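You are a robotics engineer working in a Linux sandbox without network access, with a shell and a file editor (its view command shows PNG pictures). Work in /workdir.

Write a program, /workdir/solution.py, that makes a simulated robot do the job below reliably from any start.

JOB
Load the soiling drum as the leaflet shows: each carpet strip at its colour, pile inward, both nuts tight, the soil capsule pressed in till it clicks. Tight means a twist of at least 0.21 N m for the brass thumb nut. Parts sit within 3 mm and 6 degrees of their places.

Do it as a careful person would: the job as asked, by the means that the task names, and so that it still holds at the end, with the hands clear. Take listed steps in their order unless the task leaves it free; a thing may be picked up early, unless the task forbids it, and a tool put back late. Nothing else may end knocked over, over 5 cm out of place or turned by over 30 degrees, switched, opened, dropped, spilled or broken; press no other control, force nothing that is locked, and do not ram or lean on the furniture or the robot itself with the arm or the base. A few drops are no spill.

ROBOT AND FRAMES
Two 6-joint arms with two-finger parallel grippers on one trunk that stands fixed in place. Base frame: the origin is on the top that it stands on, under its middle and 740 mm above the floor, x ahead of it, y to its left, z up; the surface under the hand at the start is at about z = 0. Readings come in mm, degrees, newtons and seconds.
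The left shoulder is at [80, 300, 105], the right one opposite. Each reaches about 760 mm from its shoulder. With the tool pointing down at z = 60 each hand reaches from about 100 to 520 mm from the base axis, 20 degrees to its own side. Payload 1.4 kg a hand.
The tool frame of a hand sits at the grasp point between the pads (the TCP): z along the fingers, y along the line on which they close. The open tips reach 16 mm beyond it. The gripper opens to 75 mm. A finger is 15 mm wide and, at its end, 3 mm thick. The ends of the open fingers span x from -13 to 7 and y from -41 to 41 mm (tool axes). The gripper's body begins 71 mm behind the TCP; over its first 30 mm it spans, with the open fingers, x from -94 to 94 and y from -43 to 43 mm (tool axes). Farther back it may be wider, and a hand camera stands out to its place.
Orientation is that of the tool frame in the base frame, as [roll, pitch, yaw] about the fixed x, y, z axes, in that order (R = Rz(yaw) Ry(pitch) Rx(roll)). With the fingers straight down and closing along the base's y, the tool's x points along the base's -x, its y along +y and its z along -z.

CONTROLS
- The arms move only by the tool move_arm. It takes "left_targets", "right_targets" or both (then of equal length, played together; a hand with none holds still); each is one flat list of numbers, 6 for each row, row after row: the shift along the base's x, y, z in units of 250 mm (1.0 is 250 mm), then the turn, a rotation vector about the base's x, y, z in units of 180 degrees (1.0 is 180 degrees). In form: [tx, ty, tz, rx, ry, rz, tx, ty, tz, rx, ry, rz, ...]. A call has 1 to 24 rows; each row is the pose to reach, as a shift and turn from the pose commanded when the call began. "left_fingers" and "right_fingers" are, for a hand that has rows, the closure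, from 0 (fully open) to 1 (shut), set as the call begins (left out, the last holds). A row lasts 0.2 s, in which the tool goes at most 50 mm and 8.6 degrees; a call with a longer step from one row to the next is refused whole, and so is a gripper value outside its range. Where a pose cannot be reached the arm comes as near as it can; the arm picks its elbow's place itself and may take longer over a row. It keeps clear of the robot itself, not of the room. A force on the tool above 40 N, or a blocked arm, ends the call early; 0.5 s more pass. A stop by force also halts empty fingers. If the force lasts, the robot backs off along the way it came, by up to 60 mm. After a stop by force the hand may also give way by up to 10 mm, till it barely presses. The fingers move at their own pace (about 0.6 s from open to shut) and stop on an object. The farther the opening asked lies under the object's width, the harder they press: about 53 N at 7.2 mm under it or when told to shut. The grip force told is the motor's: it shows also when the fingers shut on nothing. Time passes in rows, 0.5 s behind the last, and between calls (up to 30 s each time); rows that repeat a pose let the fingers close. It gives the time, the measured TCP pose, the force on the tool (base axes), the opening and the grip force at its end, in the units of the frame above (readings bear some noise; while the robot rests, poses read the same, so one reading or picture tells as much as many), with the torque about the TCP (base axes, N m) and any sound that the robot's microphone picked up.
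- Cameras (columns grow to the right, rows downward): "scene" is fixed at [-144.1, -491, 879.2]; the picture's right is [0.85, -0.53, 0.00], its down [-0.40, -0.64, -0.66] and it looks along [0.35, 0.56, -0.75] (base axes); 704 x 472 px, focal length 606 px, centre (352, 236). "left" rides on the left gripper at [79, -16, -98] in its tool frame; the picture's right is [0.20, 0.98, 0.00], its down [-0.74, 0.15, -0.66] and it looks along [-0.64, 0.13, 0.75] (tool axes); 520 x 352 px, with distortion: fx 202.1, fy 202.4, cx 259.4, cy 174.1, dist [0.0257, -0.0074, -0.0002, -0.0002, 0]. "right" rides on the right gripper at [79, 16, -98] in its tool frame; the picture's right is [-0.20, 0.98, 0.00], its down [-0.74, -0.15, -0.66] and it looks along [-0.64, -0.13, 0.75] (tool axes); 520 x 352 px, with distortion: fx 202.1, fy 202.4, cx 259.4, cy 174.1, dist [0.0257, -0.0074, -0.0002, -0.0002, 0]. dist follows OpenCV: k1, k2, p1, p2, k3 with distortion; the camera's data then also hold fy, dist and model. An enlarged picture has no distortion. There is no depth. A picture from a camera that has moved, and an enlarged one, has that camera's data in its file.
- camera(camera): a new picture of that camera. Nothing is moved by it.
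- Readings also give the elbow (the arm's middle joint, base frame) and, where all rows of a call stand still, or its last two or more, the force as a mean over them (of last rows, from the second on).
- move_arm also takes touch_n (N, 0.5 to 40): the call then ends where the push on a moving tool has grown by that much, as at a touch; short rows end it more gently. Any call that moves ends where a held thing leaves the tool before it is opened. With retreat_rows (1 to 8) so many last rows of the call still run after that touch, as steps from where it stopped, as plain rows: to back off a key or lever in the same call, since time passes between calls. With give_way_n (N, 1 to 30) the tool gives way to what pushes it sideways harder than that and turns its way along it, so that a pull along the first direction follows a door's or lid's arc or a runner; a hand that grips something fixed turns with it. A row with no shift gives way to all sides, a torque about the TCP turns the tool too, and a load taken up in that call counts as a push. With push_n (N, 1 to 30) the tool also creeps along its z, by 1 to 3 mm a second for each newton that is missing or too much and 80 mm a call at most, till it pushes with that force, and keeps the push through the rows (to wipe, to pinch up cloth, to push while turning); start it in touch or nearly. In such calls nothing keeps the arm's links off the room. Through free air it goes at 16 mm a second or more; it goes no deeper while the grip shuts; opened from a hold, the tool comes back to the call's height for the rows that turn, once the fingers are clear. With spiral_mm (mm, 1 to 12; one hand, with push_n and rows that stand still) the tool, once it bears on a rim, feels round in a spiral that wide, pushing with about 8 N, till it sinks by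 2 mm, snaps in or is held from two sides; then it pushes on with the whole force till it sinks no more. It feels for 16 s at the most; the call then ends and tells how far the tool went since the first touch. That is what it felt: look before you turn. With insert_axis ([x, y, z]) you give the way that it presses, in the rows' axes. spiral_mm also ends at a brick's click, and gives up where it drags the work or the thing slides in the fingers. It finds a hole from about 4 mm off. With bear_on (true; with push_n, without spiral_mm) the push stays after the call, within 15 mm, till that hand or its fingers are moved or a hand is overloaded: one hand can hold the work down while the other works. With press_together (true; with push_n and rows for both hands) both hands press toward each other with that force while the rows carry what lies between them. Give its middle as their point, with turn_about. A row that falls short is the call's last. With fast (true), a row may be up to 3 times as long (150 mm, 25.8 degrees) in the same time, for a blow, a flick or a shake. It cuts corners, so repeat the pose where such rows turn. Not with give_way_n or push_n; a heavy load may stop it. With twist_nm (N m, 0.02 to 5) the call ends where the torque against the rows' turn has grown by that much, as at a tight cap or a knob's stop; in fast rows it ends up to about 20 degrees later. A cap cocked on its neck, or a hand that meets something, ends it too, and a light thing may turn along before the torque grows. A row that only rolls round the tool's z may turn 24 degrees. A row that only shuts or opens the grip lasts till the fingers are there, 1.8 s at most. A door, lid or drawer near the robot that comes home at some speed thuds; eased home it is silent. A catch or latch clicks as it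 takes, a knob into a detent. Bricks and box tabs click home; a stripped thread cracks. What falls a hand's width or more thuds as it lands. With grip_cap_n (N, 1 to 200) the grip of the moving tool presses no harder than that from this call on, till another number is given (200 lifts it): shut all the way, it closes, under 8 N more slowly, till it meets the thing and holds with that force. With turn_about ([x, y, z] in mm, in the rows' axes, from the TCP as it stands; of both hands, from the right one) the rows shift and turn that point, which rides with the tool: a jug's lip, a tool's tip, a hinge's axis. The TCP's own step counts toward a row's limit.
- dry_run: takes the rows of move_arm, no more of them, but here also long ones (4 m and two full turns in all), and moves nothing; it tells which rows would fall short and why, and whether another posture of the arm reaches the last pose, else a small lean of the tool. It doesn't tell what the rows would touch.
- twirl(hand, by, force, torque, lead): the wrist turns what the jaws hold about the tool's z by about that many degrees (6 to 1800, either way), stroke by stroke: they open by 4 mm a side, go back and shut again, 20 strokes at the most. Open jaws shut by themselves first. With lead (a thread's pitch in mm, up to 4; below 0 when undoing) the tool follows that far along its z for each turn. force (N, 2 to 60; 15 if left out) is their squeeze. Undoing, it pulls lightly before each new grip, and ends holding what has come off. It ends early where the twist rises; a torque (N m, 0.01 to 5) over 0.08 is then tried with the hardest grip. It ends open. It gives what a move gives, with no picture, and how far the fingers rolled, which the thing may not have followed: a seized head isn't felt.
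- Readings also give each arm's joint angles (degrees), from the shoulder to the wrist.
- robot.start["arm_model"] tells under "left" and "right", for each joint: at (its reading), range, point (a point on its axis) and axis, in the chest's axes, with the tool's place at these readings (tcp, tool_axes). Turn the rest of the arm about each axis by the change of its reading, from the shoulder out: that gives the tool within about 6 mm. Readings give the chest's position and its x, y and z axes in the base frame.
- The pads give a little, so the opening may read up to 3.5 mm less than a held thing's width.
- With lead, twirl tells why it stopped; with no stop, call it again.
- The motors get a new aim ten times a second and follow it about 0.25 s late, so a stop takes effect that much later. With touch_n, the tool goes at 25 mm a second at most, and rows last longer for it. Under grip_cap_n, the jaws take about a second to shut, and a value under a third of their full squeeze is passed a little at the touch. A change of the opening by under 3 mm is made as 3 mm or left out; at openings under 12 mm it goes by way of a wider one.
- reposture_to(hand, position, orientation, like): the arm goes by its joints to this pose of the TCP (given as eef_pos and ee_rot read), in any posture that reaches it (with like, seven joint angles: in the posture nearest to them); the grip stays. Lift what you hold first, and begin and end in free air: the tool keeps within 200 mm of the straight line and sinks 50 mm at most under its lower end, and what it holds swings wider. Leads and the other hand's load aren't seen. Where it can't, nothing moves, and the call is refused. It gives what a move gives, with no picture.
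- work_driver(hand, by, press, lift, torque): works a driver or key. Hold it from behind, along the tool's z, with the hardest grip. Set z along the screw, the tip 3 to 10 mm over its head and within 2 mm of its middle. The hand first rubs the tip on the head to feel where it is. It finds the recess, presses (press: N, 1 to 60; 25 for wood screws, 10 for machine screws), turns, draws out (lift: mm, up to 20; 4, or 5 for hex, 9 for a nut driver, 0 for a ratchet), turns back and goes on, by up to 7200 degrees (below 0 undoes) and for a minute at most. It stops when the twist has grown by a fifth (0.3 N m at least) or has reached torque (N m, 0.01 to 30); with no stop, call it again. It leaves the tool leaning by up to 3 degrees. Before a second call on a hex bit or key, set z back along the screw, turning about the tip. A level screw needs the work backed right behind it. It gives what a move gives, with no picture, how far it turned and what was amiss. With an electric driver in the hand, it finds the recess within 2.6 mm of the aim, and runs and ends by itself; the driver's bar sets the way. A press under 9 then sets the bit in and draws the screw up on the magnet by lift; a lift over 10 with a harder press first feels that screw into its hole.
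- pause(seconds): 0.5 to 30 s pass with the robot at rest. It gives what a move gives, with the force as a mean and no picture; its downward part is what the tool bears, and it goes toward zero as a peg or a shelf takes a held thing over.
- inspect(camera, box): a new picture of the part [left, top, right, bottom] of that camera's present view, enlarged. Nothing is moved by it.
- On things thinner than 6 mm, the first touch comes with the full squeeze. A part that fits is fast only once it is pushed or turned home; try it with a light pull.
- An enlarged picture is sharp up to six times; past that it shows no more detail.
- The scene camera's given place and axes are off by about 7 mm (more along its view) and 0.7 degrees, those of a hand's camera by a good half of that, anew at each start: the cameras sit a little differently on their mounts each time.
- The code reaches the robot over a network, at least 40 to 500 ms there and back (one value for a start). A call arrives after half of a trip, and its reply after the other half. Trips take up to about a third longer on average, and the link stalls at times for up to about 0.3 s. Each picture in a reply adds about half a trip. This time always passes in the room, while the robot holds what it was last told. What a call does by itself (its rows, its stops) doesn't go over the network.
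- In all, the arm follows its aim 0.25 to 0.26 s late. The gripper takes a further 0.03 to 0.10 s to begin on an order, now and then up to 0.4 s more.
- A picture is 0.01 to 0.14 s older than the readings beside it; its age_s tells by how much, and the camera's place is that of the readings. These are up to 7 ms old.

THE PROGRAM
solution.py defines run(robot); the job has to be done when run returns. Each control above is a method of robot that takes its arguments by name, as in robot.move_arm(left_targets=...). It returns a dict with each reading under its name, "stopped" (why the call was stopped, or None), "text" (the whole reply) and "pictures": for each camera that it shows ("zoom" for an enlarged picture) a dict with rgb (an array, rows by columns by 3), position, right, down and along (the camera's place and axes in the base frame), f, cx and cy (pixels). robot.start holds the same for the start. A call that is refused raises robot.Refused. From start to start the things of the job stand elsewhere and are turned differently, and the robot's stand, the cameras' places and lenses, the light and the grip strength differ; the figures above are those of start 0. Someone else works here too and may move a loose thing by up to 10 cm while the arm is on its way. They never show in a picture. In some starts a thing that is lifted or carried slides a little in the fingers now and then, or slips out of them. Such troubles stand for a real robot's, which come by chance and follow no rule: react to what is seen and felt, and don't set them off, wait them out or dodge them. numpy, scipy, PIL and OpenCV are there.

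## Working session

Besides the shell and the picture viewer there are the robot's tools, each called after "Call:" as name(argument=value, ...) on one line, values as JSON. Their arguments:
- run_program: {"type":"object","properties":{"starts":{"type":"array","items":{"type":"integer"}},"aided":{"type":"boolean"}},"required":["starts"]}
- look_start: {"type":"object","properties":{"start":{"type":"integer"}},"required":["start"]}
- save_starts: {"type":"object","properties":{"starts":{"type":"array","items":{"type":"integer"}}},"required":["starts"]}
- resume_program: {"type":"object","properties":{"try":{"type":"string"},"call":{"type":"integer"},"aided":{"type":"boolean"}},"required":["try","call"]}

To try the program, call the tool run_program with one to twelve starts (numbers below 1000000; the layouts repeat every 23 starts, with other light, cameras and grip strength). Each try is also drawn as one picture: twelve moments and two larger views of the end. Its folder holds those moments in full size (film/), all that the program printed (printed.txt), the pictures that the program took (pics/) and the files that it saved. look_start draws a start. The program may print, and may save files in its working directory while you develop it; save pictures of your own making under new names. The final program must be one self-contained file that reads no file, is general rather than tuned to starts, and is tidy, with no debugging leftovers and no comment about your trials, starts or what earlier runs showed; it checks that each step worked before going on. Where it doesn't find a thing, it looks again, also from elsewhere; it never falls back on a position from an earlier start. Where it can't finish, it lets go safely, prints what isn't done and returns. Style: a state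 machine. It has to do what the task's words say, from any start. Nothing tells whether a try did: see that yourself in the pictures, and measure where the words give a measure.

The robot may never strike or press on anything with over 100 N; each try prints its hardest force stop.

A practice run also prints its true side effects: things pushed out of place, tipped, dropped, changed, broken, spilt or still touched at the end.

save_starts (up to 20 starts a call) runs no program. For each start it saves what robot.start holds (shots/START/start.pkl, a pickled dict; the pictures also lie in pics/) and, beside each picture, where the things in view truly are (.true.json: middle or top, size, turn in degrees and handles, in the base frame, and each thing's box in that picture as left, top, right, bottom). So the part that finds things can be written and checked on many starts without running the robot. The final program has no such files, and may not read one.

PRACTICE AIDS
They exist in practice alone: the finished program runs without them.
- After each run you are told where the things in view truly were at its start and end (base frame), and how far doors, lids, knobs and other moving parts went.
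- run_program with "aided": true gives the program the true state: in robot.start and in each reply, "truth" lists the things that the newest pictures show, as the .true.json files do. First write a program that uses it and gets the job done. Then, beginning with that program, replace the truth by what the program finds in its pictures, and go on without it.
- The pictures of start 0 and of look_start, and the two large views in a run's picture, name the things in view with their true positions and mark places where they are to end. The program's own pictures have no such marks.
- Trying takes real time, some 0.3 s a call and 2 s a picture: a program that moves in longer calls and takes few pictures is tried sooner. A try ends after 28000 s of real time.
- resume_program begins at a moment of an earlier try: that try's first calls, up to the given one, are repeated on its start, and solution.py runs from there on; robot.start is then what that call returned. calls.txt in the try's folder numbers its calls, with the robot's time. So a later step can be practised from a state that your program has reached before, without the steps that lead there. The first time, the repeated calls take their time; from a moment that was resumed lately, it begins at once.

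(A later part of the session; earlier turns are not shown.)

View /workdir/v/a.png

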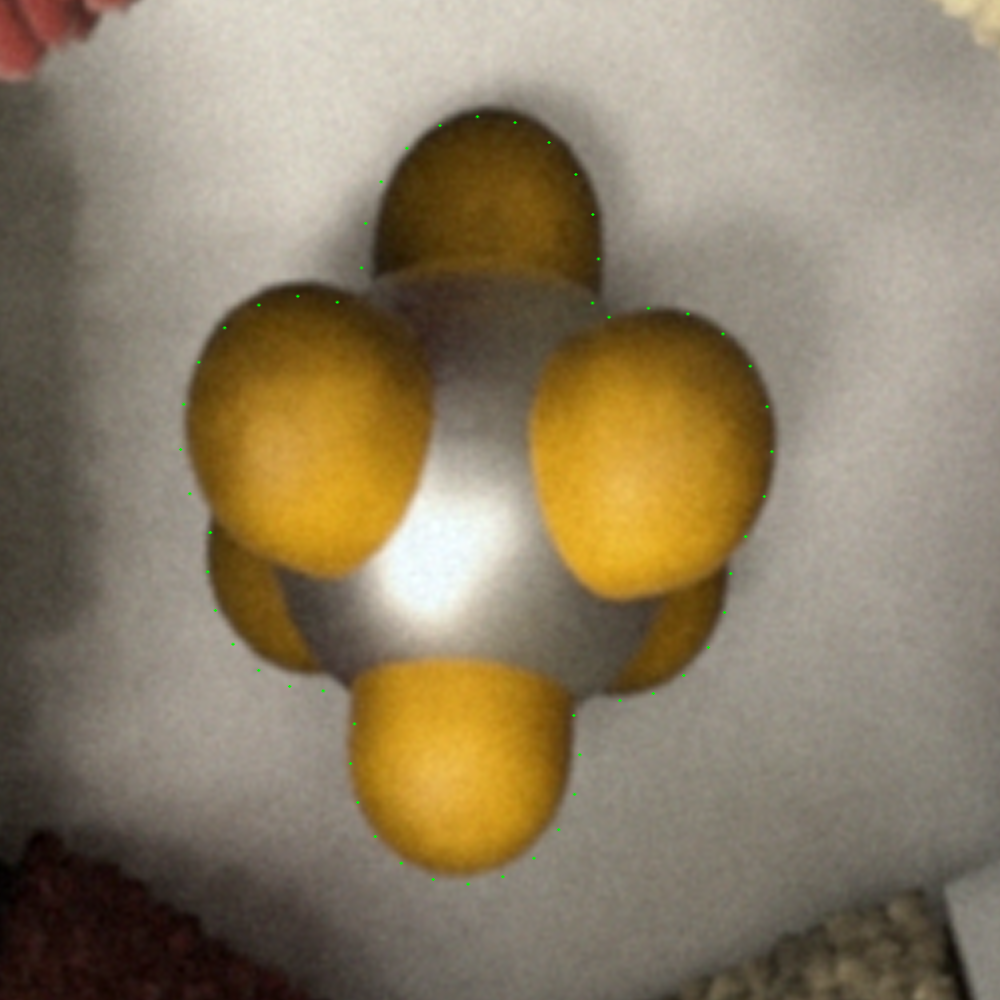

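```bash
cd /workdir && ls && wc -l src/*.py dev/*.py && cat src/10_geometry.py src/20_vision.py
```

```text
build.py
cams5.pkl
dev
devlib.py
drumfit.py
kin.py
lib0.py
m1.py
m2.py
m3.py
m4.py
m5.py
pics
runs
shots
solution.py
src
start0
t1.py
t2.py
t3.py
t4.py
t5.py
t6.py
t7.py
t8.py
t9.py
tools_montage.py
v
vis0.py
  101 src/10_geometry.py
  215 src/20_vision.py
  249 src/30_things.py
  304 src/40_arm.py
  135 src/50_bench.py
  177 src/52_strip.py
  319 src/54_loose.py
  234 src/56_fasten.py
  101 src/60_job.py
    8 dev/all.py
    6 dev/edit.py
   74 dev/harness.py
   37 dev/m1.py
   50 dev/m2.py
    6 dev/m3.py
    4 dev/m4.py
    6 dev/m5.py
   33 dev/m6.py
   19 dev/m7.py
 2078 total
import copy

import cv2
import numpy as np
from scipy.optimize import least_squares
from scipy.spatial.transform import Rotation

# Lengths are in mm, angles in degrees, poses are 4 x 4 matrices.
# The world frame is the base frame, pinned to the drum once that has been found.

inv = np.linalg.inv
norm = np.linalg.norm
UP = np.array([0.0, 0.0, 1.0])


class Trouble(Exception):
    """A step did not work as planned."""


# ---------------------------------------------------------------- geometry

def pose(shift=(0, 0, 0), turn=(0, 0, 0)):
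    """The pose with this origin and this rotation vector."""
    T = np.eye(4)
    T[:3, :3] = cv2.Rodrigues(np.radians(np.asarray(turn, float)))[0]
    T[:3, 3] = shift
    return T


def rx(angle):
    return pose(turn=(angle, 0, 0))


def ry(angle):
    return pose(turn=(0, angle, 0))


def rz(angle):
    return pose(turn=(0, 0, angle))


def at(x=0.0, y=0.0, z=0.0):
    return pose((x, y, z))


def turn_of(R):
    return Rotation.from_matrix(R[:3, :3]).as_rotvec(degrees=True)


def gap(A, B):
    """Shift and turn, in world axes, that take pose A to pose B."""
    return np.r_[B[:3, 3] - A[:3, 3], turn_of(B[:3, :3] @ A[:3, :3].T)]


def nudged(T, step):
    """T shifted, and turned about its own origin, in world axes."""
    out = pose(turn=step[3:]) @ T
    out[:3, 3] = T[:3, 3] + step[:3]
    return out


def apply(T, points):
    return np.asarray(points, float) @ T[:3, :3].T + T[:3, 3]


def unit(v):
    v = np.asarray(v, float)
    return v / (norm(v, axis=-1, keepdims=True) + 1e-12)


def wrap(angle, period=360.0):
    return (angle + period / 2) % period - period / 2


def bearing(v):
    return np.degrees(np.arctan2(v[1], v[0]))


def heading(angle):
    return np.array([np.cos(np.radians(angle)), np.sin(np.radians(angle)), 0.0])


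def tilt_of(T):
    return np.degrees(np.arccos(np.clip(abs(T[2, 2]), 0, 1)))


def upright(T):
    """T with its z axis set straight up."""
    return pose(T[:3, 3]) @ rz(bearing(T[:3, 0]))


def grid(*axes):
    return np.stack(np.meshgrid(*axes, indexing="ij"), -1).reshape(-1, len(axes))


def span(half, step):
    n = int(np.ceil(half / step))
    return np.arange(-n, n + 1) * float(step)


FINGERS_DOWN = ry(180)
# ---------------------------------------------------------------- pictures and outlines
# An outline is an array of edge samples in a thing's own frame. Each row holds a point, the
# edge's direction, a direction to its inner side, and the colour that grows toward that side.

ANY = (0, 0, 0)
RED = (1, -1, 0)
YELLOW = (0.5, 0.5, -1)
WARM = (1, 0, -1)
TAN = (0.15, 0, -0.85)
GREEN = (-1, 1, 0)
BLUE = (-1, 0, 1)
DARK = (-0.33, -0.33, -0.33)
PALE = (0.33, 0.33, 0.33)


def samples(points, along, inward, colour):
    return np.hstack(np.broadcast_arrays(*[np.atleast_2d(np.asarray(a, float))
                                           for a in (points, along, inward, colour)]))


def placed(T, outline):
    R = T[:3, :3].T
    return samples(apply(T, outline[:, :3]), outline[:, 3:6] @ R, outline[:, 6:9] @ R, outline[:, 9:])


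def line(a, b, inward, colour, count):
    a, b = np.array(a, float), np.array(b, float)
    return samples(np.linspace(a, b, count), unit(b - a), inward, colour)


def spokes(count):
    return np.array([heading(a) for a in (np.arange(count) + 0.5) * 360 / count])


def circle(radius, z, colour, count, hollow=False):
    out = spokes(count)
    return samples(out * radius + UP * z, np.cross(UP, out), out if hollow else -out, colour)


def cylinder(eye, radius, bottom, top, colour, count, hollow=False, sides=0):
    """The silhouette of an upright cylinder, or of a bore, from an eye above it."""
    out = spokes(count)
    facing = (out @ eye > radius) != hollow
    rim = circle(radius, top, colour, count, hollow)
    rim[facing, 2] = bottom
    parts = [rim]
    if sides and norm(eye[:2]) > 2 * radius:
        for way in (-1, 1):
            n = heading(bearing(eye) + way * np.degrees(np.arccos(radius / norm(eye[:2]))))
            parts.append(line(n * radius + UP * (bottom + 2), n * radius + UP * (top - 2), -n, colour, sides))
    return np.vstack(parts)


def ball(eye, middle, radius, colour, count):
    ray = unit(eye - middle)
    a = unit(np.cross(ray, (0.1, 1, 0)))
    out = spokes(count)[:, :2] @ np.array([a, np.cross(ray, a)])
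    sine = radius / norm(eye - middle)
    return samples(middle + radius * (out * np.sqrt(1 - sine ** 2) + ray * sine), np.cross(ray, out), -out, colour)


class View:
    """A picture with the pose of its camera."""

    def __init__(self, picture, T=None):
        self.image = picture["rgb"].astype(np.float32)
        self.size = np.array(self.image.shape[1::-1])
        self.f = np.array([picture["f"], picture.get("fy", picture["f"])])
        self.centre = np.array([picture["cx"], picture["cy"]]) - 0.5
        self.dist = np.array(picture.get("dist", np.zeros(5)), float)
        if T is None:
            axes = np.array([picture["right"], picture["down"], picture["along"]]).T
            T = pose(picture["position"], turn_of(axes))
        self.T = T

    @property
    def eye(self):
        return self.T[:3, 3]

    def tints(self):
        """The same view with light and shade taken out."""
        view = copy.copy(self)
        smooth = cv2.GaussianBlur(self.image, (0, 0), 0.8)
        view.image = 300 * smooth / (smooth.sum(-1, keepdims=True) + 30)
        return view

    def project(self, points):
        local = (np.asarray(points, float) - self.eye) @ self.T[:3, :3]
        xy = local[..., :2] / np.maximum(local[..., 2:], 1.0)
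        r2 = np.minimum((xy ** 2).sum(-1, keepdims=True), 3.5)
        return xy * (1 + self.dist[0] * r2 + self.dist[1] * r2 ** 2) * self.f + self.centre

    def rays(self, pixels):
        xy = (np.atleast_2d(pixels) - self.centre) / self.f
        r2 = (xy ** 2).sum(-1, keepdims=True)
        xy = xy / (1 + self.dist[0] * r2 + self.dist[1] * r2 ** 2)
        return np.c_[xy, np.ones(len(xy))] @ self.T[:3, :3].T

    def on_level(self, pixels, z):
        """Where the rays through these pixels meet the height z."""
        rays = self.rays(pixels)
        return self.eye + rays * ((z - self.eye[2]) / np.minimum(rays[:, 2], -1e-3))[:, None]

    def scale(self, point):
        """Pixels to the millimetre at this point."""
        return self.f[0] / max((np.asarray(point) - self.eye) @ self.T[:3, 2], 1.0)

    def inside(self, pixels, margin=3):
        return ((pixels >= margin) & (pixels <= self.size - 1 - margin)).all(-1)

    def read(self, pixels, image=None, how=cv2.INTER_LINEAR):
        """The picture's values at these pixels."""
        image = self.image if image is None else image
        flat = np.clip(pixels, -9, 9999).reshape(-1, 2).astype(np.float32)
        block = np.resize(flat, (len(flat) // 512 + 1, 512, 2))
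        values = cv2.remap(image, block, None, how, borderMode=cv2.BORDER_REPLICATE)
        return values.reshape(-1, *image.shape[2:])[:len(flat)].reshape(pixels.shape[:-1] + image.shape[2:])

    def normals(self, outline):
        """Pixels and inward picture normals of an outline in world axes."""
        pixels = self.project(outline[:, :3])
        along = unit(self.project(outline[:, :3] + 0.1 * outline[:, 3:6]) - pixels)
        normal = along[:, ::-1] * (1, -1)
        inward = self.project(outline[:, :3] + 0.1 * outline[:, 6:9]) - pixels
        return pixels, normal * np.where((normal * inward).sum(1) < 0, -1, 1)[:, None]

    def edges(self, outline, reach, contrast):
        """The best edge within reach pixels of each sample: seen, found, its pixel, its normal."""
        pixels, normal = self.normals(outline)
        steps = span(reach + 1.5, 0.5)
        across = pixels[:, None] + normal[:, None] * steps[None, :, None]
        along = (normal[:, ::-1] * (1, -1))[:, None]
        profile = np.mean([self.read(across + along * k, how=cv2.INTER_CUBIC) for k in (-1.5, -0.5, 0.5, 1.5)], 0)
        rise = strength(profile[:, 4:] - profile[:, :-4], outline[:, None, 9:])
        steps = steps[2:-2]
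        peak = (rise[:, 1:-1] >= rise[:, :-2]) & (rise[:, 1:-1] >= rise[:, 2:]) & (rise[:, 1:-1] > contrast)
        merit = np.where(peak, np.sqrt(np.abs(rise[:, 1:-1])) / (1 + (steps[1:-1] / reach) ** 2), 0)
        best = merit.argmax(1) + 1
        before, top, after = (rise[np.arange(len(best)), best + k] for k in (-1, 0, 1))
        offset = steps[best] + 0.25 * (before - after) / np.minimum(before - 2 * top + after, -1e-6)
        seen = self.inside(pixels)
        return seen, seen & peak.any(1), pixels + normal * offset[:, None], normal


def strength(change, colour):
    return np.where(colour.any(-1), (change * colour).sum(-1), norm(change, axis=-1) * 0.6)


def search(view, shape, poses, step):
    """The one of these poses at which the shape's outline lies best on the picture's edges."""
    poses = np.array(poses)
    middle = poses[len(poses) // 2]
    outline = shape(apply(inv(middle), view.eye))
    blur = max(0.8, 0.5 * step * view.scale(middle[:3, 3]))
    smooth = cv2.GaussianBlur(view.image, (0, 0), blur)
    slope_x = cv2.Sobel(smooth, cv2.CV_32F, 1, 0, scale=blur * 2.5 / 8)
    slope_y = cv2.Sobel(smooth, cv2.CV_32F, 0, 1, scale=blur * 2.5 / 8)
    scores = []
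    for batch in np.array_split(poses, len(poses) // 500 + 1):
        def pixels_of(points):
            return view.project(points @ batch[:, :3, :3].transpose(0, 2, 1) + batch[:, None, :3, 3])
        pixels = pixels_of(outline[:, :3])
        normal = unit(pixels_of(outline[:, :3] + outline[:, 3:6]) - pixels)[..., ::-1] * (1, -1)
        inward = pixels_of(outline[:, :3] + 0.1 * outline[:, 6:9]) - pixels
        normal *= np.sign((normal * inward).sum(-1, keepdims=True))
        change = view.read(pixels, slope_x) * normal[..., :1] + view.read(pixels, slope_y) * normal[..., 1:]
        scores.append((np.tanh(strength(change, outline[:, 9:]) / 30) * view.inside(pixels)).mean(1))
    return poses[np.concatenate(scores).argmax()]


def around(T, step, x=0, y=0, z=0, yaws=(0,), rolls=(0,), pitches=(0,)):
    """Poses on a grid round T, in its own axes."""
    steps = grid(span(x, step), span(y, step), span(z, step), rolls, pitches, yaws)
    poses = np.tile(np.eye(4), (len(steps), 1, 1))
    poses[:, :3, :3] = Rotation.from_euler("xyz", steps[:, 3:], degrees=True).as_matrix()
    poses[:, :3, 3] = steps[:, :3]
    return T @ poses


class Fit:
    """A pose fitted to the edges in one or more pictures, held to a guess by its spread."""

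    def __init__(self, sights, guess, spread, reaches=(2.0, 1.0, 0.5), start=None, contrast=8):
        self.T = guess if start is None else start
        firmness = 1 / np.array(spread, float) ** 2
        for reach in reaches:
            matches = [self._match(view, shape, reach, contrast) for view, shape in sights]
            for _ in range(4):
                rows, errors, widths = (np.concatenate(a) for a in zip(*[self._errors(*m[1:]) for m in matches]))
                weights = 1 / (1 + (errors / widths) ** 2) ** 2
                off = inv(guess) @ self.T
                self.information = (rows.T * weights) @ rows + np.diag(firmness)
                pull = (rows.T * weights) @ errors + firmness * np.r_[off[:3, 3], turn_of(off)]
                step = -np.linalg.solve(self.information, pull)
                self.T = self.T @ pose(step[:3], step[3:])
        self.hits = int((np.abs(errors) < 1.5 * widths).sum())
        self.share = self.hits / max(sum(m[0] for m in matches), 1)

    def _match(self, view, shape, reach, contrast):
        outline = shape(apply(inv(self.T), view.eye))
        reach = max(1.5, reach * view.scale(apply(self.T, outline[:, :3].mean(0))))
        seen, found, pixels, normals = view.edges(placed(self.T, outline), reach, contrast)
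        return seen.sum(), view, outline[found, :3], pixels[found], normals[found], 0.2 + reach / 4

    def _errors(self, view, points, pixels, normals, width):
        def error(shift):
            return ((view.project(apply(self.T, points + shift)) - pixels) * normals).sum(1)
        errors = error(0)
        slope = np.stack([(error(0.01 * axis) - errors) / 0.01 for axis in np.eye(3)], 1)
        return np.c_[slope, np.radians(np.cross(points, slope))], errors, np.full(len(errors), width)

    def doubt(self, point=(0, 0, 0)):
        """How far this point of the thing would be off if the edges were off by a pixel."""
        lever = np.c_[np.eye(3), np.radians(np.cross(np.eye(3), point)).T]
        return float(np.sqrt(np.trace(lever @ inv(self.information) @ lever.T)))
```

```bash
cd /workdir && cat src/30_things.py src/40_arm.py
```

```text
# ---------------------------------------------------------------- the parts' shapes

FLANGE_Z, FLANGE_R, MARK_R = 78.0, 98.0, 85.6
FLOOR_Z, SLOT_R, GUIDE_Z, COLLAR_Z = 6.0, 55.3, 77.0, 81.5
STUD_R, STUD_TOP = 86.5, 122.0
STRIP_LENGTH, RACK_Z = 86.0, 91.0
TUMBLER_Z, CORE_R, BALL_R = 19.3, 16.0, 9.1
BALLS = np.array([UP * TUMBLER_Z + 14.5 * heading(60 * k) + UP * 10.25 * (-1) ** k for k in range(6)])
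RING_INNER, RING_OUTER, RING_HEIGHT = 69.7, 79.8, 16.0
LID_R, LID_TOP, KNOB_R, KNOB_TOP = 97.8, 8.5, 18.0, 33.2
LID_Z = FLANGE_Z + RING_HEIGHT
NUT_R, KNURL_Z, NUT_HEIGHT = 13.7, 7.8, 20.0
HEAD_R, HEAD_HEIGHT, SHANK_R, CAPSULE_LENGTH, HOLDER_Z = 13.15, 20.0, 8.9, 60.0, 64.0
RACK = {colour: [at(x, y, RACK_Z) for x in (46, 0, -46)] for colour, y in (("cream", 90), ("red", 0))}


def finger_shape(opening):
    def shape(eye):
        parts = []
        for way in (-1, 1):
            def point(thickness, z):
                return 6, way * (opening / 2 + thickness), z
            parts += [line(point(3.4, 12), point(7.1, -9), (0, -way, 0), DARK, 14),
                      line(point(8.5, -14), point(12.6, -24), (0, -way, 0), DARK, 8),
                      line(point(1.5, 15.6), point(2.1, 15.6), -UP, DARK, 4)]
        return np.vstack(parts)
    return shape


def drum_outline():
    """The flange's rim and its six marks. The drum's x axis points at a cream mark."""
    parts = [circle(FLANGE_R, FLANGE_Z, ANY, 72)]
    for k in range(6):
        colour = RED if k % 2 else YELLOW
        for way in (-1, 1):
            sides = [line((5 * way, -14.5, 0), (5 * way, 14.5, 0), (-way, 0, 0), colour, 10),
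                     line((-3, 17 * way, 0), (3, 17 * way, 0), (0, -way, 0), colour, 4)]
            parts.append(placed(rz(60 * k) @ at(MARK_R, 0, FLANGE_Z), np.vstack(sides)))
    return np.vstack(parts)


DRUM_OUTLINE = drum_outline()


def drum_shape(eye):
    return DRUM_OUTLINE


def ringed_drum_shape(eye):
    """The drum with its studs, less what the seal ring hides."""
    points = DRUM_OUTLINE[:, :3]
    shares = np.linspace(0, RING_HEIGHT, 5)[:, None, None] / (eye[2] - FLANGE_Z)
    clear = norm((points + shares * (eye - points))[..., :2], axis=-1).min(0) > RING_OUTER + 2
    return np.vstack([DRUM_OUTLINE[clear], studs_shape(eye)])


def stud_shape(eye):
    stud = cylinder(eye, 3.0, FLANGE_Z + 6, STUD_TOP - 1, ANY, 8, sides=10)
    return stud[stud[:, 2] > FLANGE_Z + 6]


def studs_shape(eye):
    return np.vstack([placed(at(0, y), stud_shape(eye - (0, y, 0))) for y in (-STUD_R, STUD_R)])


def strip_edge_shape(eye):
    """A strip seen edge on. Its origin is the middle of the backing's top, x points the way the pile faces."""
    near = np.sign(eye[1])
    parts = [line((-1, 25 * near, -STRIP_LENGTH), (1, 25 * near, -STRIP_LENGTH), UP, WARM, 10),
             line((3, 19 * near, 3 - STRIP_LENGTH), (7, 19 * near, 3 - STRIP_LENGTH), UP, WARM, 3),
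             line((3, -19.5 * near, -2.5), (7, -19.5 * near, -2.5), -UP, WARM, 4),
             line((-1.5, 23 * near, 0), (-1.5, 9 * near, 0), (1, 0, 0), WARM, 5)]
    for x in (-1.5, 1.5):
        parts.append(line((x, 25 * near, 1 - STRIP_LENGTH), (x, 25 * near, -3), (-x, 0, 0), WARM, 14))
    if eye[0] > 0:
        parts.append(line((-1, -25 * near, 0), (1, -25 * near, 0), -UP, WARM, 6))
    else:
        parts += [line((-1.5, 22 * near, -STRIP_LENGTH), (-1.5, -22 * near, -STRIP_LENGTH), (1, 0, 0), WARM, 8),
                  line((9, 19 * near, 6 - STRIP_LENGTH), (9, 19 * near, -6), (-1, 0, 0), WARM, 8)]
    return np.vstack(parts)


def strip_top_shape(eye):
    parts = []
    for way in (-1, 1):
        parts.append(line((-1, 25 * way, 0), (1, 25 * way, 0), (0, -way, 0), WARM, 4))
    z = 0 if eye[0] > 0 else FLANGE_Z - FLOOR_Z - STRIP_LENGTH
    return np.vstack(parts + [line((-1.5, -20, z), (-1.5, 20, z), (1, 0, 0), WARM, 10)])


def strip_face_shape(eye):
    """The upper part of a strip, seen from before or behind."""
    far = -1.5 * np.sign(eye[0])
    parts = [line((far, -23, 0), (far, 23, 0), (-far, 0, 0), WARM, 12)]
    for way in (-1, 1):
        x = far if eye[1] * way > 25 else -far
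        parts.append(line((x, 25 * way, -2), (x, 25 * way, -30), (0, -way, 0), TAN, 8))
    return np.vstack(parts)


def pile_colour(view, T):
    """The colour of the pile of the strip at T, or None."""
    red, green, blue = np.median(view.read(view.project(apply(T, grid((3, 5, 7), span(16, 2), (-2,))))), 0)
    if red < 1.25 * blue:
        return None
    return "red" if red - green > 1.8 * (green - blue) else "cream"


def rack_outline():
    """The six strips' backings and the red piles. The rack's x axis points the way the piles face."""
    parts = []
    for colour, places in RACK.items():
        for T in places:
            edges = [line((-1.5, -22, 0), (-1.5, 22, 0), -UP, ANY, 6)]
            for way in (-1, 1):
                edges.append(line((0, 25 * way, -3), (0, 25 * way, -36), (0, -way, 0), TAN, 4))
                if colour == "red":
                    edges.append(line((5, 20 * way, -5), (5, 20 * way, -30), (0, -way, 0), RED, 2))
            parts.append(placed(T, np.vstack(edges)))
    return np.vstack(parts)


RACK_OUTLINE = rack_outline()


def rack_shape(eye):
    return RACK_OUTLINE


def tumbler_shape(eye):
    """The tumbler's balls. It stands on three; its x axis points at one of the upper ones."""
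    parts = []
    for middle in BALLS:
        rim = ball(eye, middle, BALL_R, YELLOW, 20)
        rays = unit(rim[:, :3] - eye)
        for other, radius in [(UP * TUMBLER_Z, CORE_R)] + [(b, BALL_R - 0.1) for b in BALLS]:
            covered = norm(np.cross(rays, other - eye), axis=1) < radius
            if radius == CORE_R:
                covered &= norm(rim[:, :3] - eye, axis=1) > norm(other - eye) - 14
            rim, rays = rim[~covered], rays[~covered]
        parts.append(rim)
    return np.vstack(parts)


def ring_rim_shape(eye):
    return cylinder(eye, RING_OUTER, 1, RING_HEIGHT - 1, RED, 60)


def ring_shape(eye):
    return np.vstack([ring_rim_shape(eye), cylinder(eye, RING_INNER, 1, RING_HEIGHT - 1, RED, 60, hollow=True)])


def knob_shape(eye):
    return cylinder(eye, KNOB_R, LID_TOP, KNOB_TOP, DARK, 36, sides=6)


def holes_shape(eye):
    """The rims of the lid's holes, which lie on its y axis."""
    rims = np.vstack([circle(6.2, LID_TOP, ANY, 20), circle(3.9, LID_TOP, ANY, 12)])
    return np.vstack([placed(at(0, y), rims) for y in (-STUD_R, STUD_R)])


def lid_body_shape(eye):
    return np.vstack([knob_shape(eye), circle(LID_R, 1.3, ANY, 60), circle(LID_R, LID_TOP, ANY, 60)])


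def lid_shape(eye):
    return np.vstack([lid_body_shape(eye), holes_shape(eye)])


def nut_shape(eye):
    bore = circle(3.3, NUT_HEIGHT - 0.9, ANY, 16)
    return np.vstack([cylinder(eye, NUT_R, KNURL_Z, NUT_HEIGHT - 0.2, YELLOW, 60), bore, circle(4.2, NUT_HEIGHT, ANY, 16)])


def head_shape(eye):
    """The capsule's green head. The origin is the middle of its top."""
    return cylinder(eye, HEAD_R, 1.4 - HEAD_HEIGHT, -0.8, GREEN, 48, sides=3)


def capsule_shape(eye):
    shank = cylinder(eye, SHANK_R, 1.5 - CAPSULE_LENGTH, -HEAD_HEIGHT, ANY, 24, sides=10)
    return np.vstack([head_shape(eye), shank[shank[:, 2] < -32]])


# ---------------------------------------------------------------- finding things by colour

HUES = {"red": (-22, 11), "orange": (8, 29), "yellow": (29, 64), "green": (85, 170)}


def colour_mask(view, name, saturation=0.42, value=45):
    hsv = cv2.cvtColor(cv2.GaussianBlur(view.image, (0, 0), 0.8), cv2.COLOR_RGB2HSV)
    low, high = HUES[name]
    return ((hsv[..., 0] - low) % 360 < high - low) & (hsv[..., 1] > saturation) & (hsv[..., 2] > value)


def dark_mask(view):
    grey = cv2.GaussianBlur(view.image, (0, 0), 0.8).max(-1)
    return grey < 0.55 * np.median(grey[:len(grey) // 2])


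def merged(mask, pixels):
    return cv2.morphologyEx(mask.astype(np.uint8), cv2.MORPH_CLOSE, np.ones((pixels, pixels), np.uint8))


def blobs(view, mask, z, least, most):
    """The mask's patches as points at the height z, those with a face between least and most mm2."""
    count, labels, stats, middles = cv2.connectedComponentsWithStats(mask.astype(np.uint8))
    found = []
    for i in range(1, count):
        middle = view.on_level(middles[i], z)[0]
        face = stats[i, cv2.CC_STAT_AREA] / view.scale(middle) ** 2
        if least < face < most and stats[i, cv2.CC_STAT_AREA] > 8 and on_bench(middle):
            found.append(view.on_level(np.argwhere(labels == i)[:, ::-1], z))
    return found


def on_bench(point):
    """Whether a point lies in the part of the top that the arms can work on."""
    return 20 < point[0] < 600 and min(norm(point[:2] - (60, 300)), norm(point[:2] - (60, -300))) < 600


def find_drum(view):
    """Each red patch may be a mark; the drum is where rim and marks then fit."""
    fits = []
    for patch in blobs(view, colour_mask(view, "red"), FLANGE_Z, 90, 600):
        middle = patch.mean(0)
        across = bearing(np.linalg.eigh(np.cov(patch[:, :2].T))[1][:, 0])
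        for yaw in (across, across + 180):
            poses = [pose(view.eye + (middle - view.eye) * (1 + further)) @ rz(yaw + turn)
                     @ pose(turn=(roll, pitch, 0)) @ at(MARK_R, 0, -FLANGE_Z)
                     for further, turn, roll, pitch in grid(span(0.18, 0.03), span(12, 3), span(3, 3), span(6, 3))]
            start = search(view, drum_shape, poses, 4.0)
            fits.append(Fit([(view, drum_shape)], start, (20, 20, 20, 3, 3, 5), (6, 4, 3, 1.5, 1)))
    fits = [fit for fit in fits if fit.share > 0.5 and fit.hits > 100 and tilt_of(fit.T) < 10]
    return max(fits, key=lambda fit: fit.hits).T if fits else None


def find_rack(view):
    """The largest red patch is the row of red strips."""
    patches = blobs(view, colour_mask(view, "red", value=25), RACK_Z - 20, 700, 9000)
    if not patches:
        return None
    middle = max(patches, key=len).mean(0)
    coarse = search(view, rack_shape, around(at(*middle[:2]), 5, 55, 55, 0, span(178, 5)), 5)
    fine = search(view, rack_shape, around(coarse, 2, 10, 6, 8, span(4, 2)), 2)
    fit = Fit([(view, rack_shape)], fine, (10, 10, 5, 1, 1, 3), (4, 3, 2))
    dbg('rack', P6(coarse), P6(fit.T), fit.hits, fit.share)
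    return fit.T if fit.share > 0.55 and fit.hits > 50 else None
# ---------------------------------------------------------------- arms

JOINTS = [0, 1, 3, 4, 5, 6]
FULL_OPENING = 75.0
FINGERTIP = 16.0
SAFE_Z = 160.0


def rodrigues(axis, angles):
    """Rotations about one axis, one for each angle."""
    K = np.cross(np.eye(3), axis)
    a = np.radians(angles)[:, None, None]
    return np.eye(3) + np.sin(a) * K + (1 - np.cos(a)) * (K @ K)


class Chain:
    """An arm's kinematics as the robot tells them."""

    def __init__(self, model, chest):
        self.home = np.array(model["at"])[JOINTS]
        self.limits = np.array(model["range"])[JOINTS]
        self.points = np.array(model["point"])[JOINTS] + chest
        self.axes = unit(np.array(model["axis"])[JOINTS])
        self.tool = pose(np.array(model["tcp"]) + chest, turn_of(np.array(model["tool_axes"]).T))

    def forward(self, q):
        """Tool poses and Jacobians for rows of joint angles."""
        T = np.tile(np.eye(4), (len(q), 1, 1))
        axes, points = [], []
        for i, (axis, point) in enumerate(zip(self.axes, self.points)):
            axes.append(T[:, :3, :3] @ axis)
            points.append(T[:, :3, :3] @ point + T[:, :3, 3])
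            link = np.tile(np.eye(4), (len(q), 1, 1))
            link[:, :3, :3] = rodrigues(axis, q[:, i] - self.home[i])
            link[:, :3, 3] = point - link[:, :3, :3] @ point
            T = T @ link
        T = T @ self.tool
        axes, points = np.stack(axes, 2), np.stack(points, 2)
        return T, np.concatenate([np.radians(np.cross(axes, T[:, :3, 3:] - points, axis=1)), axes], 1)

    def solve(self, target, q, forward=None):
        """Joint angles for a pose, searched from q, or None."""
        for _ in range(30):
            T, J = (a[0] for a in (forward or self.forward)(q[None]))
            error = gap(T, target)
            if np.abs(error).max() < 0.01:
                return q
            step = np.linalg.solve(J.T @ J + 1e-3 * np.eye(6), J.T @ error)
            q = q + step * min(1, 25 / np.abs(step).max())
        return None


class Arm:
    """One arm. Its poses are true ones: the readings corrected by what its camera has seen."""

    # Spread of the error terms: joint offsets, stand, tool offset, camera turn, sag and play.
    SPREAD = np.r_[[2.0] * 6, [15.0] * 3, [1.2] * 3, [1.2] * 3, [0.5] * 3, [0.3] * 4, [0.15] * 6]

    def __init__(self, rig, side):
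        self.rig, self.side = rig, side
        start = rig.reply
        self.chain = Chain(start["arm_model"][side], np.array(start["chest position"]))
        self.foot = self.chain.points[0] * (1, 1, 0)
        self.terms = np.zeros(len(self.SPREAD))
        self.sightings = []
        self.fix = np.eye(4)
        self.play = np.zeros(6)
        self.q = self.chain.home
        self.update()
        self.optics = start["pictures"][side]
        self.mount = inv(self.reading) @ View(self.optics).T

    # ---- readings and the error model

    def update(self):
        reply = self.rig.reply
        turn = Rotation.from_euler("xyz", reply[self.side + "_ee_rot"], degrees=True)
        self.reading = pose(reply[self.side + "_eef_pos"], turn.as_rotvec(degrees=True))
        q = np.array(reply[self.side + "_joint angles"])[JOINTS]
        refined = self.chain.solve(self.reading, q)
        q = q if refined is None else refined
        self.play = np.clip(self.play + (q - self.q) / 0.15, -1, 1)
        self.q = q
        self.width = reply[self.side + "_width"]
        self.force = np.array(reply[self.side + "_wrist_force"])

    def model(self, q, play=0.0, terms=None):
        """True tool poses, and Jacobians, for rows of joint readings."""
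        terms = self.terms if terms is None else terms
        J = self.chain.forward(q)[1]
        sag = J[:, 2] * np.r_[0, terms[18:22], 0]
        T = self.chain.forward(q + terms[:6] + sag + terms[22:] * play)[0]
        stand = pose(self.foot + terms[6:9], terms[9:12]) @ pose(-self.foot)
        return stand @ T @ pose(terms[12:15]), J

    def lens(self, terms=None):
        """The camera's pose in the tool frame."""
        turn = (self.terms if terms is None else terms)[15:18]
        return pose((6, 0, 5), turn) @ pose((-6, 0, -5)) @ self.mount

    @property
    def tool(self):
        return self.fix @ self.model(self.q[None], self.play)[0][0]

    @property
    def camera(self):
        return self.tool @ self.lens()

    def sighted(self, camera, learn):
        """Take the camera's true pose, as found from the drum, for this posture."""
        if learn and all(np.abs(self.q - q).max() > 3 for q, _, _ in self.sightings):
            self.sightings.append((self.q, self.play, camera))
            self.calibrate()
        self.fix = camera @ inv(self.model(self.q[None], self.play)[0][0] @ self.lens())

    def calibrate(self):
        q, play, cameras = (np.array(a) for a in zip(*self.sightings))
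        focus = inv(self.mount) @ at(z=50)

        def misfit(terms):
            off = inv(cameras @ focus) @ self.model(q, play, terms)[0] @ self.lens(terms) @ focus
            turn = Rotation.from_matrix(off[:, :3, :3]).as_rotvec(degrees=True)
            error = np.c_[off[:, :3, 3] / 0.4, turn / 0.2]
            return np.r_[(error / (1 + (error / 4) ** 2) ** 0.25).ravel(), terms / self.SPREAD]

        self.terms = least_squares(misfit, self.terms, x_scale=self.SPREAD, max_nfev=8).x

    # ---- planning

    def joints_for(self, target, margin=2.5, near=None):
        """The joint readings at which the tool truly has this pose, or None."""
        if near is None:
            near = self.chain.home.copy()
            azimuth = bearing(target[:3, 3] - self.foot)
            near[0] += azimuth * self.chain.axes[0, 2]
            near[5] += wrap(bearing(-target[:3, 0]) - azimuth) * np.sign(self.chain.axes[5, 2])
        q = self.chain.solve(inv(self.fix) @ target, near, self.model)
        low, high = self.chain.limits.T
        return q if q is not None and (q > low + margin).all() and (q < high - margin).all() else None

    def reaches(self, *targets, margin=2.5):
        return all(self.joints_for(T, margin) is not None for T in targets)

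    def azimuth(self, point):
        return bearing(np.asarray(point) - self.foot)

    def leaned(self, point, yaw, lean):
        """The pose at point with the fingers down, turned by yaw, leaning away from the shoulder."""
        return pose(point, -lean * heading(self.azimuth(point) + 90)) @ rz(yaw) @ FINGERS_DOWN

    def station(self, inward, radius, z, lean):
        """A pose at this radius from the foot, swung toward the other arm by inward."""
        yaw = -inward * np.sign(self.foot[1])
        return self.leaned(self.foot + radius * heading(yaw) + UP * z, yaw, lean)

    def eased(self, T, pivot=None, margin=3.0):
        """T with as little extra lean, about the pivot, as the wrist needs."""
        pivot = T[:3, 3] if pivot is None else pivot
        for lean in [*range(8), *range(8, 61, 3)]:
            leaning = pose(pivot, -lean * heading(self.azimuth(pivot) + 90)) @ pose(-pivot) @ T
            if self.reaches(leaning, margin=margin):
                return leaning
        raise Trouble("a place is out of the %s arm's reach" % self.side)

    def raised(self, T, z):
        return self.eased(at(z=z - T[2, 3]) @ T)

    # ---- moving

    def send(self, rows, **options):
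        """Play rows of shifts and turns, counted from the present command."""
        rows = np.asarray(rows, float) / ([250.0] * 3 + [180.0] * 3)
        return self.rig.call("move_arm", **{self.side + "_targets": rows.ravel().tolist()}, **options)

    def follow(self, joints, **options):
        """Pass through these joint readings. True if nothing stopped the arm."""
        path = self.chain.forward(np.array(joints))[0]
        origin = self.chain.forward(self.q[None])[0][0]
        for first in range(0, len(path), 23):
            part = path[first:first + 23]
            if self.send([gap(origin, T) for T in [*part, part[-1]]], **options)["stopped"]:
                return False
            origin = part[-1]
        return True

    def travel(self, *targets, stride=38.0):
        """Swing by the joints through these poses."""
        joints, q = [], self.q
        for target in targets:
            goal = self.joints_for(target, 1.0)
            if goal is None:
                raise Trouble("a pose is out of the %s arm's reach" % self.side)
            fine = np.linspace(q, goal, 41)
            path = self.chain.forward(fine)[0]
            steps = np.array([gap(a, b) for a, b in zip(path, path[1:])])
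            pace = np.maximum(norm(steps[:, :3], axis=1) / stride, norm(steps[:, 3:], axis=1) / 7.5).max()
            joints += list(np.linspace(q, goal, int(pace * 40) + 2)[1:])
            q = goal
        far = norm(gap(self.tool, targets[-1])[:3]) > 100
        if not self.follow(joints):
            raise Trouble("the %s arm was stopped on its way" % self.side)
        if far:
            self.fix = np.eye(4)

    def glide(self, target, stride=15.0, **options):
        """Go to a pose in a straight line. True if nothing stopped the arm."""
        now = self.fix @ self.model(self.q[None])[0][0]
        step = gap(self.tool, target)
        count = int(max(norm(step[:3]) / stride, norm(step[3:]) / 5)) + 1
        joints = [self.q]
        for i in range(1, count + 1):
            joints.append(self.joints_for(nudged(now, step * i / count), -1.0, joints[-1]))
            if joints[-1] is None:
                raise Trouble("a line is out of the %s arm's reach" % self.side)
        return self.follow(joints[1:], **options)

    def settle(self, target, within=1.0, tries=4):
        """Glide to a pose and take out what friction leaves, by the readings."""
        for i in range(tries):
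            error = gap(self.tool, target)
            if norm(error[:3]) < within and norm(error[3:]) < 0.6 * within:
                break
            if not self.glide(nudged(self.tool, error * (0.75 if i else 1.0))):
                raise Trouble("the %s hand met something" % self.side)

    def lower(self, target, stride=5.0, touch=8.0):
        """Go down to a pose, ready to meet something. Returns how far the hand stays above it."""
        for attempt in range(4):
            before = self.tool[2, 3]
            # The joints' friction can pass for a touch, but then the hand gets further at the next attempt.
            if self.glide(target, stride, touch_n=touch) or (attempt and before - self.tool[2, 3] < 2):
                break
            if self.tool[2, 3] - target[2, 3] < 2:
                break
        return self.tool[2, 3] - target[2, 3]

    def rise(self, z=SAFE_Z):
        """Go straight up to at least this height."""
        if self.tool[2, 3] < z - 3:
            self.glide(self.raised(self.tool, z), 20)

    def shift(self, step, **options):
        return self.glide(nudged(self.tool, np.r_[step, 0, 0, 0]), **options)

    def roll(self, angle, stride=22.0, **options):
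        """Turn about the tool's z, clockwise seen from behind. Returns how far the hand turned."""
        count, before = int(abs(angle) / stride) + 1, self.reading
        steps = [*range(1, count + 1), count]
        self.send([np.r_[0, 0, 0, before[:3, 2] * angle * i / count] for i in steps], **options)
        return wrap(bearing((inv(before) @ self.reading)[:3, 0]) - angle / 2) + angle / 2

    def grip(self, opening, force=200.0):
        closure = float(np.clip(1 - opening / FULL_OPENING, 0, 1))
        self.send(np.zeros((5, 6)), grip_cap_n=force, **{self.side + "_fingers": closure})
        return self.width

    # ---- looking

    def look(self, points=None, most=4.0):
        """A picture of the hand's camera, enlarged round these points if there are any."""
        plain = View(self.optics, self.camera)
        if points is not None:
            pixels = np.clip(plain.project(points), 0, plain.size)
            low, high = pixels.min(0), pixels.max(0)
            zoom = min(most, (plain.size / (high - low + 1)).min())
            if zoom > 1.2:
                half = plain.size / zoom / 2
                middle = np.clip((low + high) / 2, half, plain.size - half)
                box = np.round(np.r_[middle - half, middle + half]).astype(int).tolist()
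                return View(self.rig.robot.inspect(camera=self.side, box=box)["pictures"]["zoom"], plain.T)
        return View(self.rig.robot.camera(camera=self.side)["pictures"][self.side], plain.T)

    def find_fingers(self):
        """Measure where the camera sits from the outline of the fingertips. True if they were seen."""
        sights = []
        for opening in (20, FULL_OPENING):
            shape = finger_shape(self.grip(opening))
            view = self.look(apply(self.tool, grid((6,), (-60, 60), (-25, 20))))
            view.T = self.mount
            sights.append((view, shape))
        start = search(*sights[0], around(np.eye(4), 1.5, 9, 9, 9), 1.5)
        fit = Fit(sights, np.eye(4), (5, 5, 5, 0.5, 0.5, 0.5), (3, 2, 1, 0.5, 0.3), start)
        dbg('fingers', self.side, P6(fit.T), fit.share)
        if fit.share > 0.7:
            self.mount = inv(fit.T) @ self.mount
        return fit.share > 0.7


class Rig:
    """The robot: its calls and its arms."""

    def __init__(self, robot):
        self.robot = robot
        self.reply = robot.start
        self.left, self.right = Arm(self, "left"), Arm(self, "right")

    def call(self, name, **arguments):
        try:
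            self.reply = getattr(self.robot, name)(**arguments)
        except self.robot.Refused as refusal:
            raise Trouble("%s was refused: %s" % (name, refusal))
        self.left.update()
        self.right.update()
        return self.reply
```

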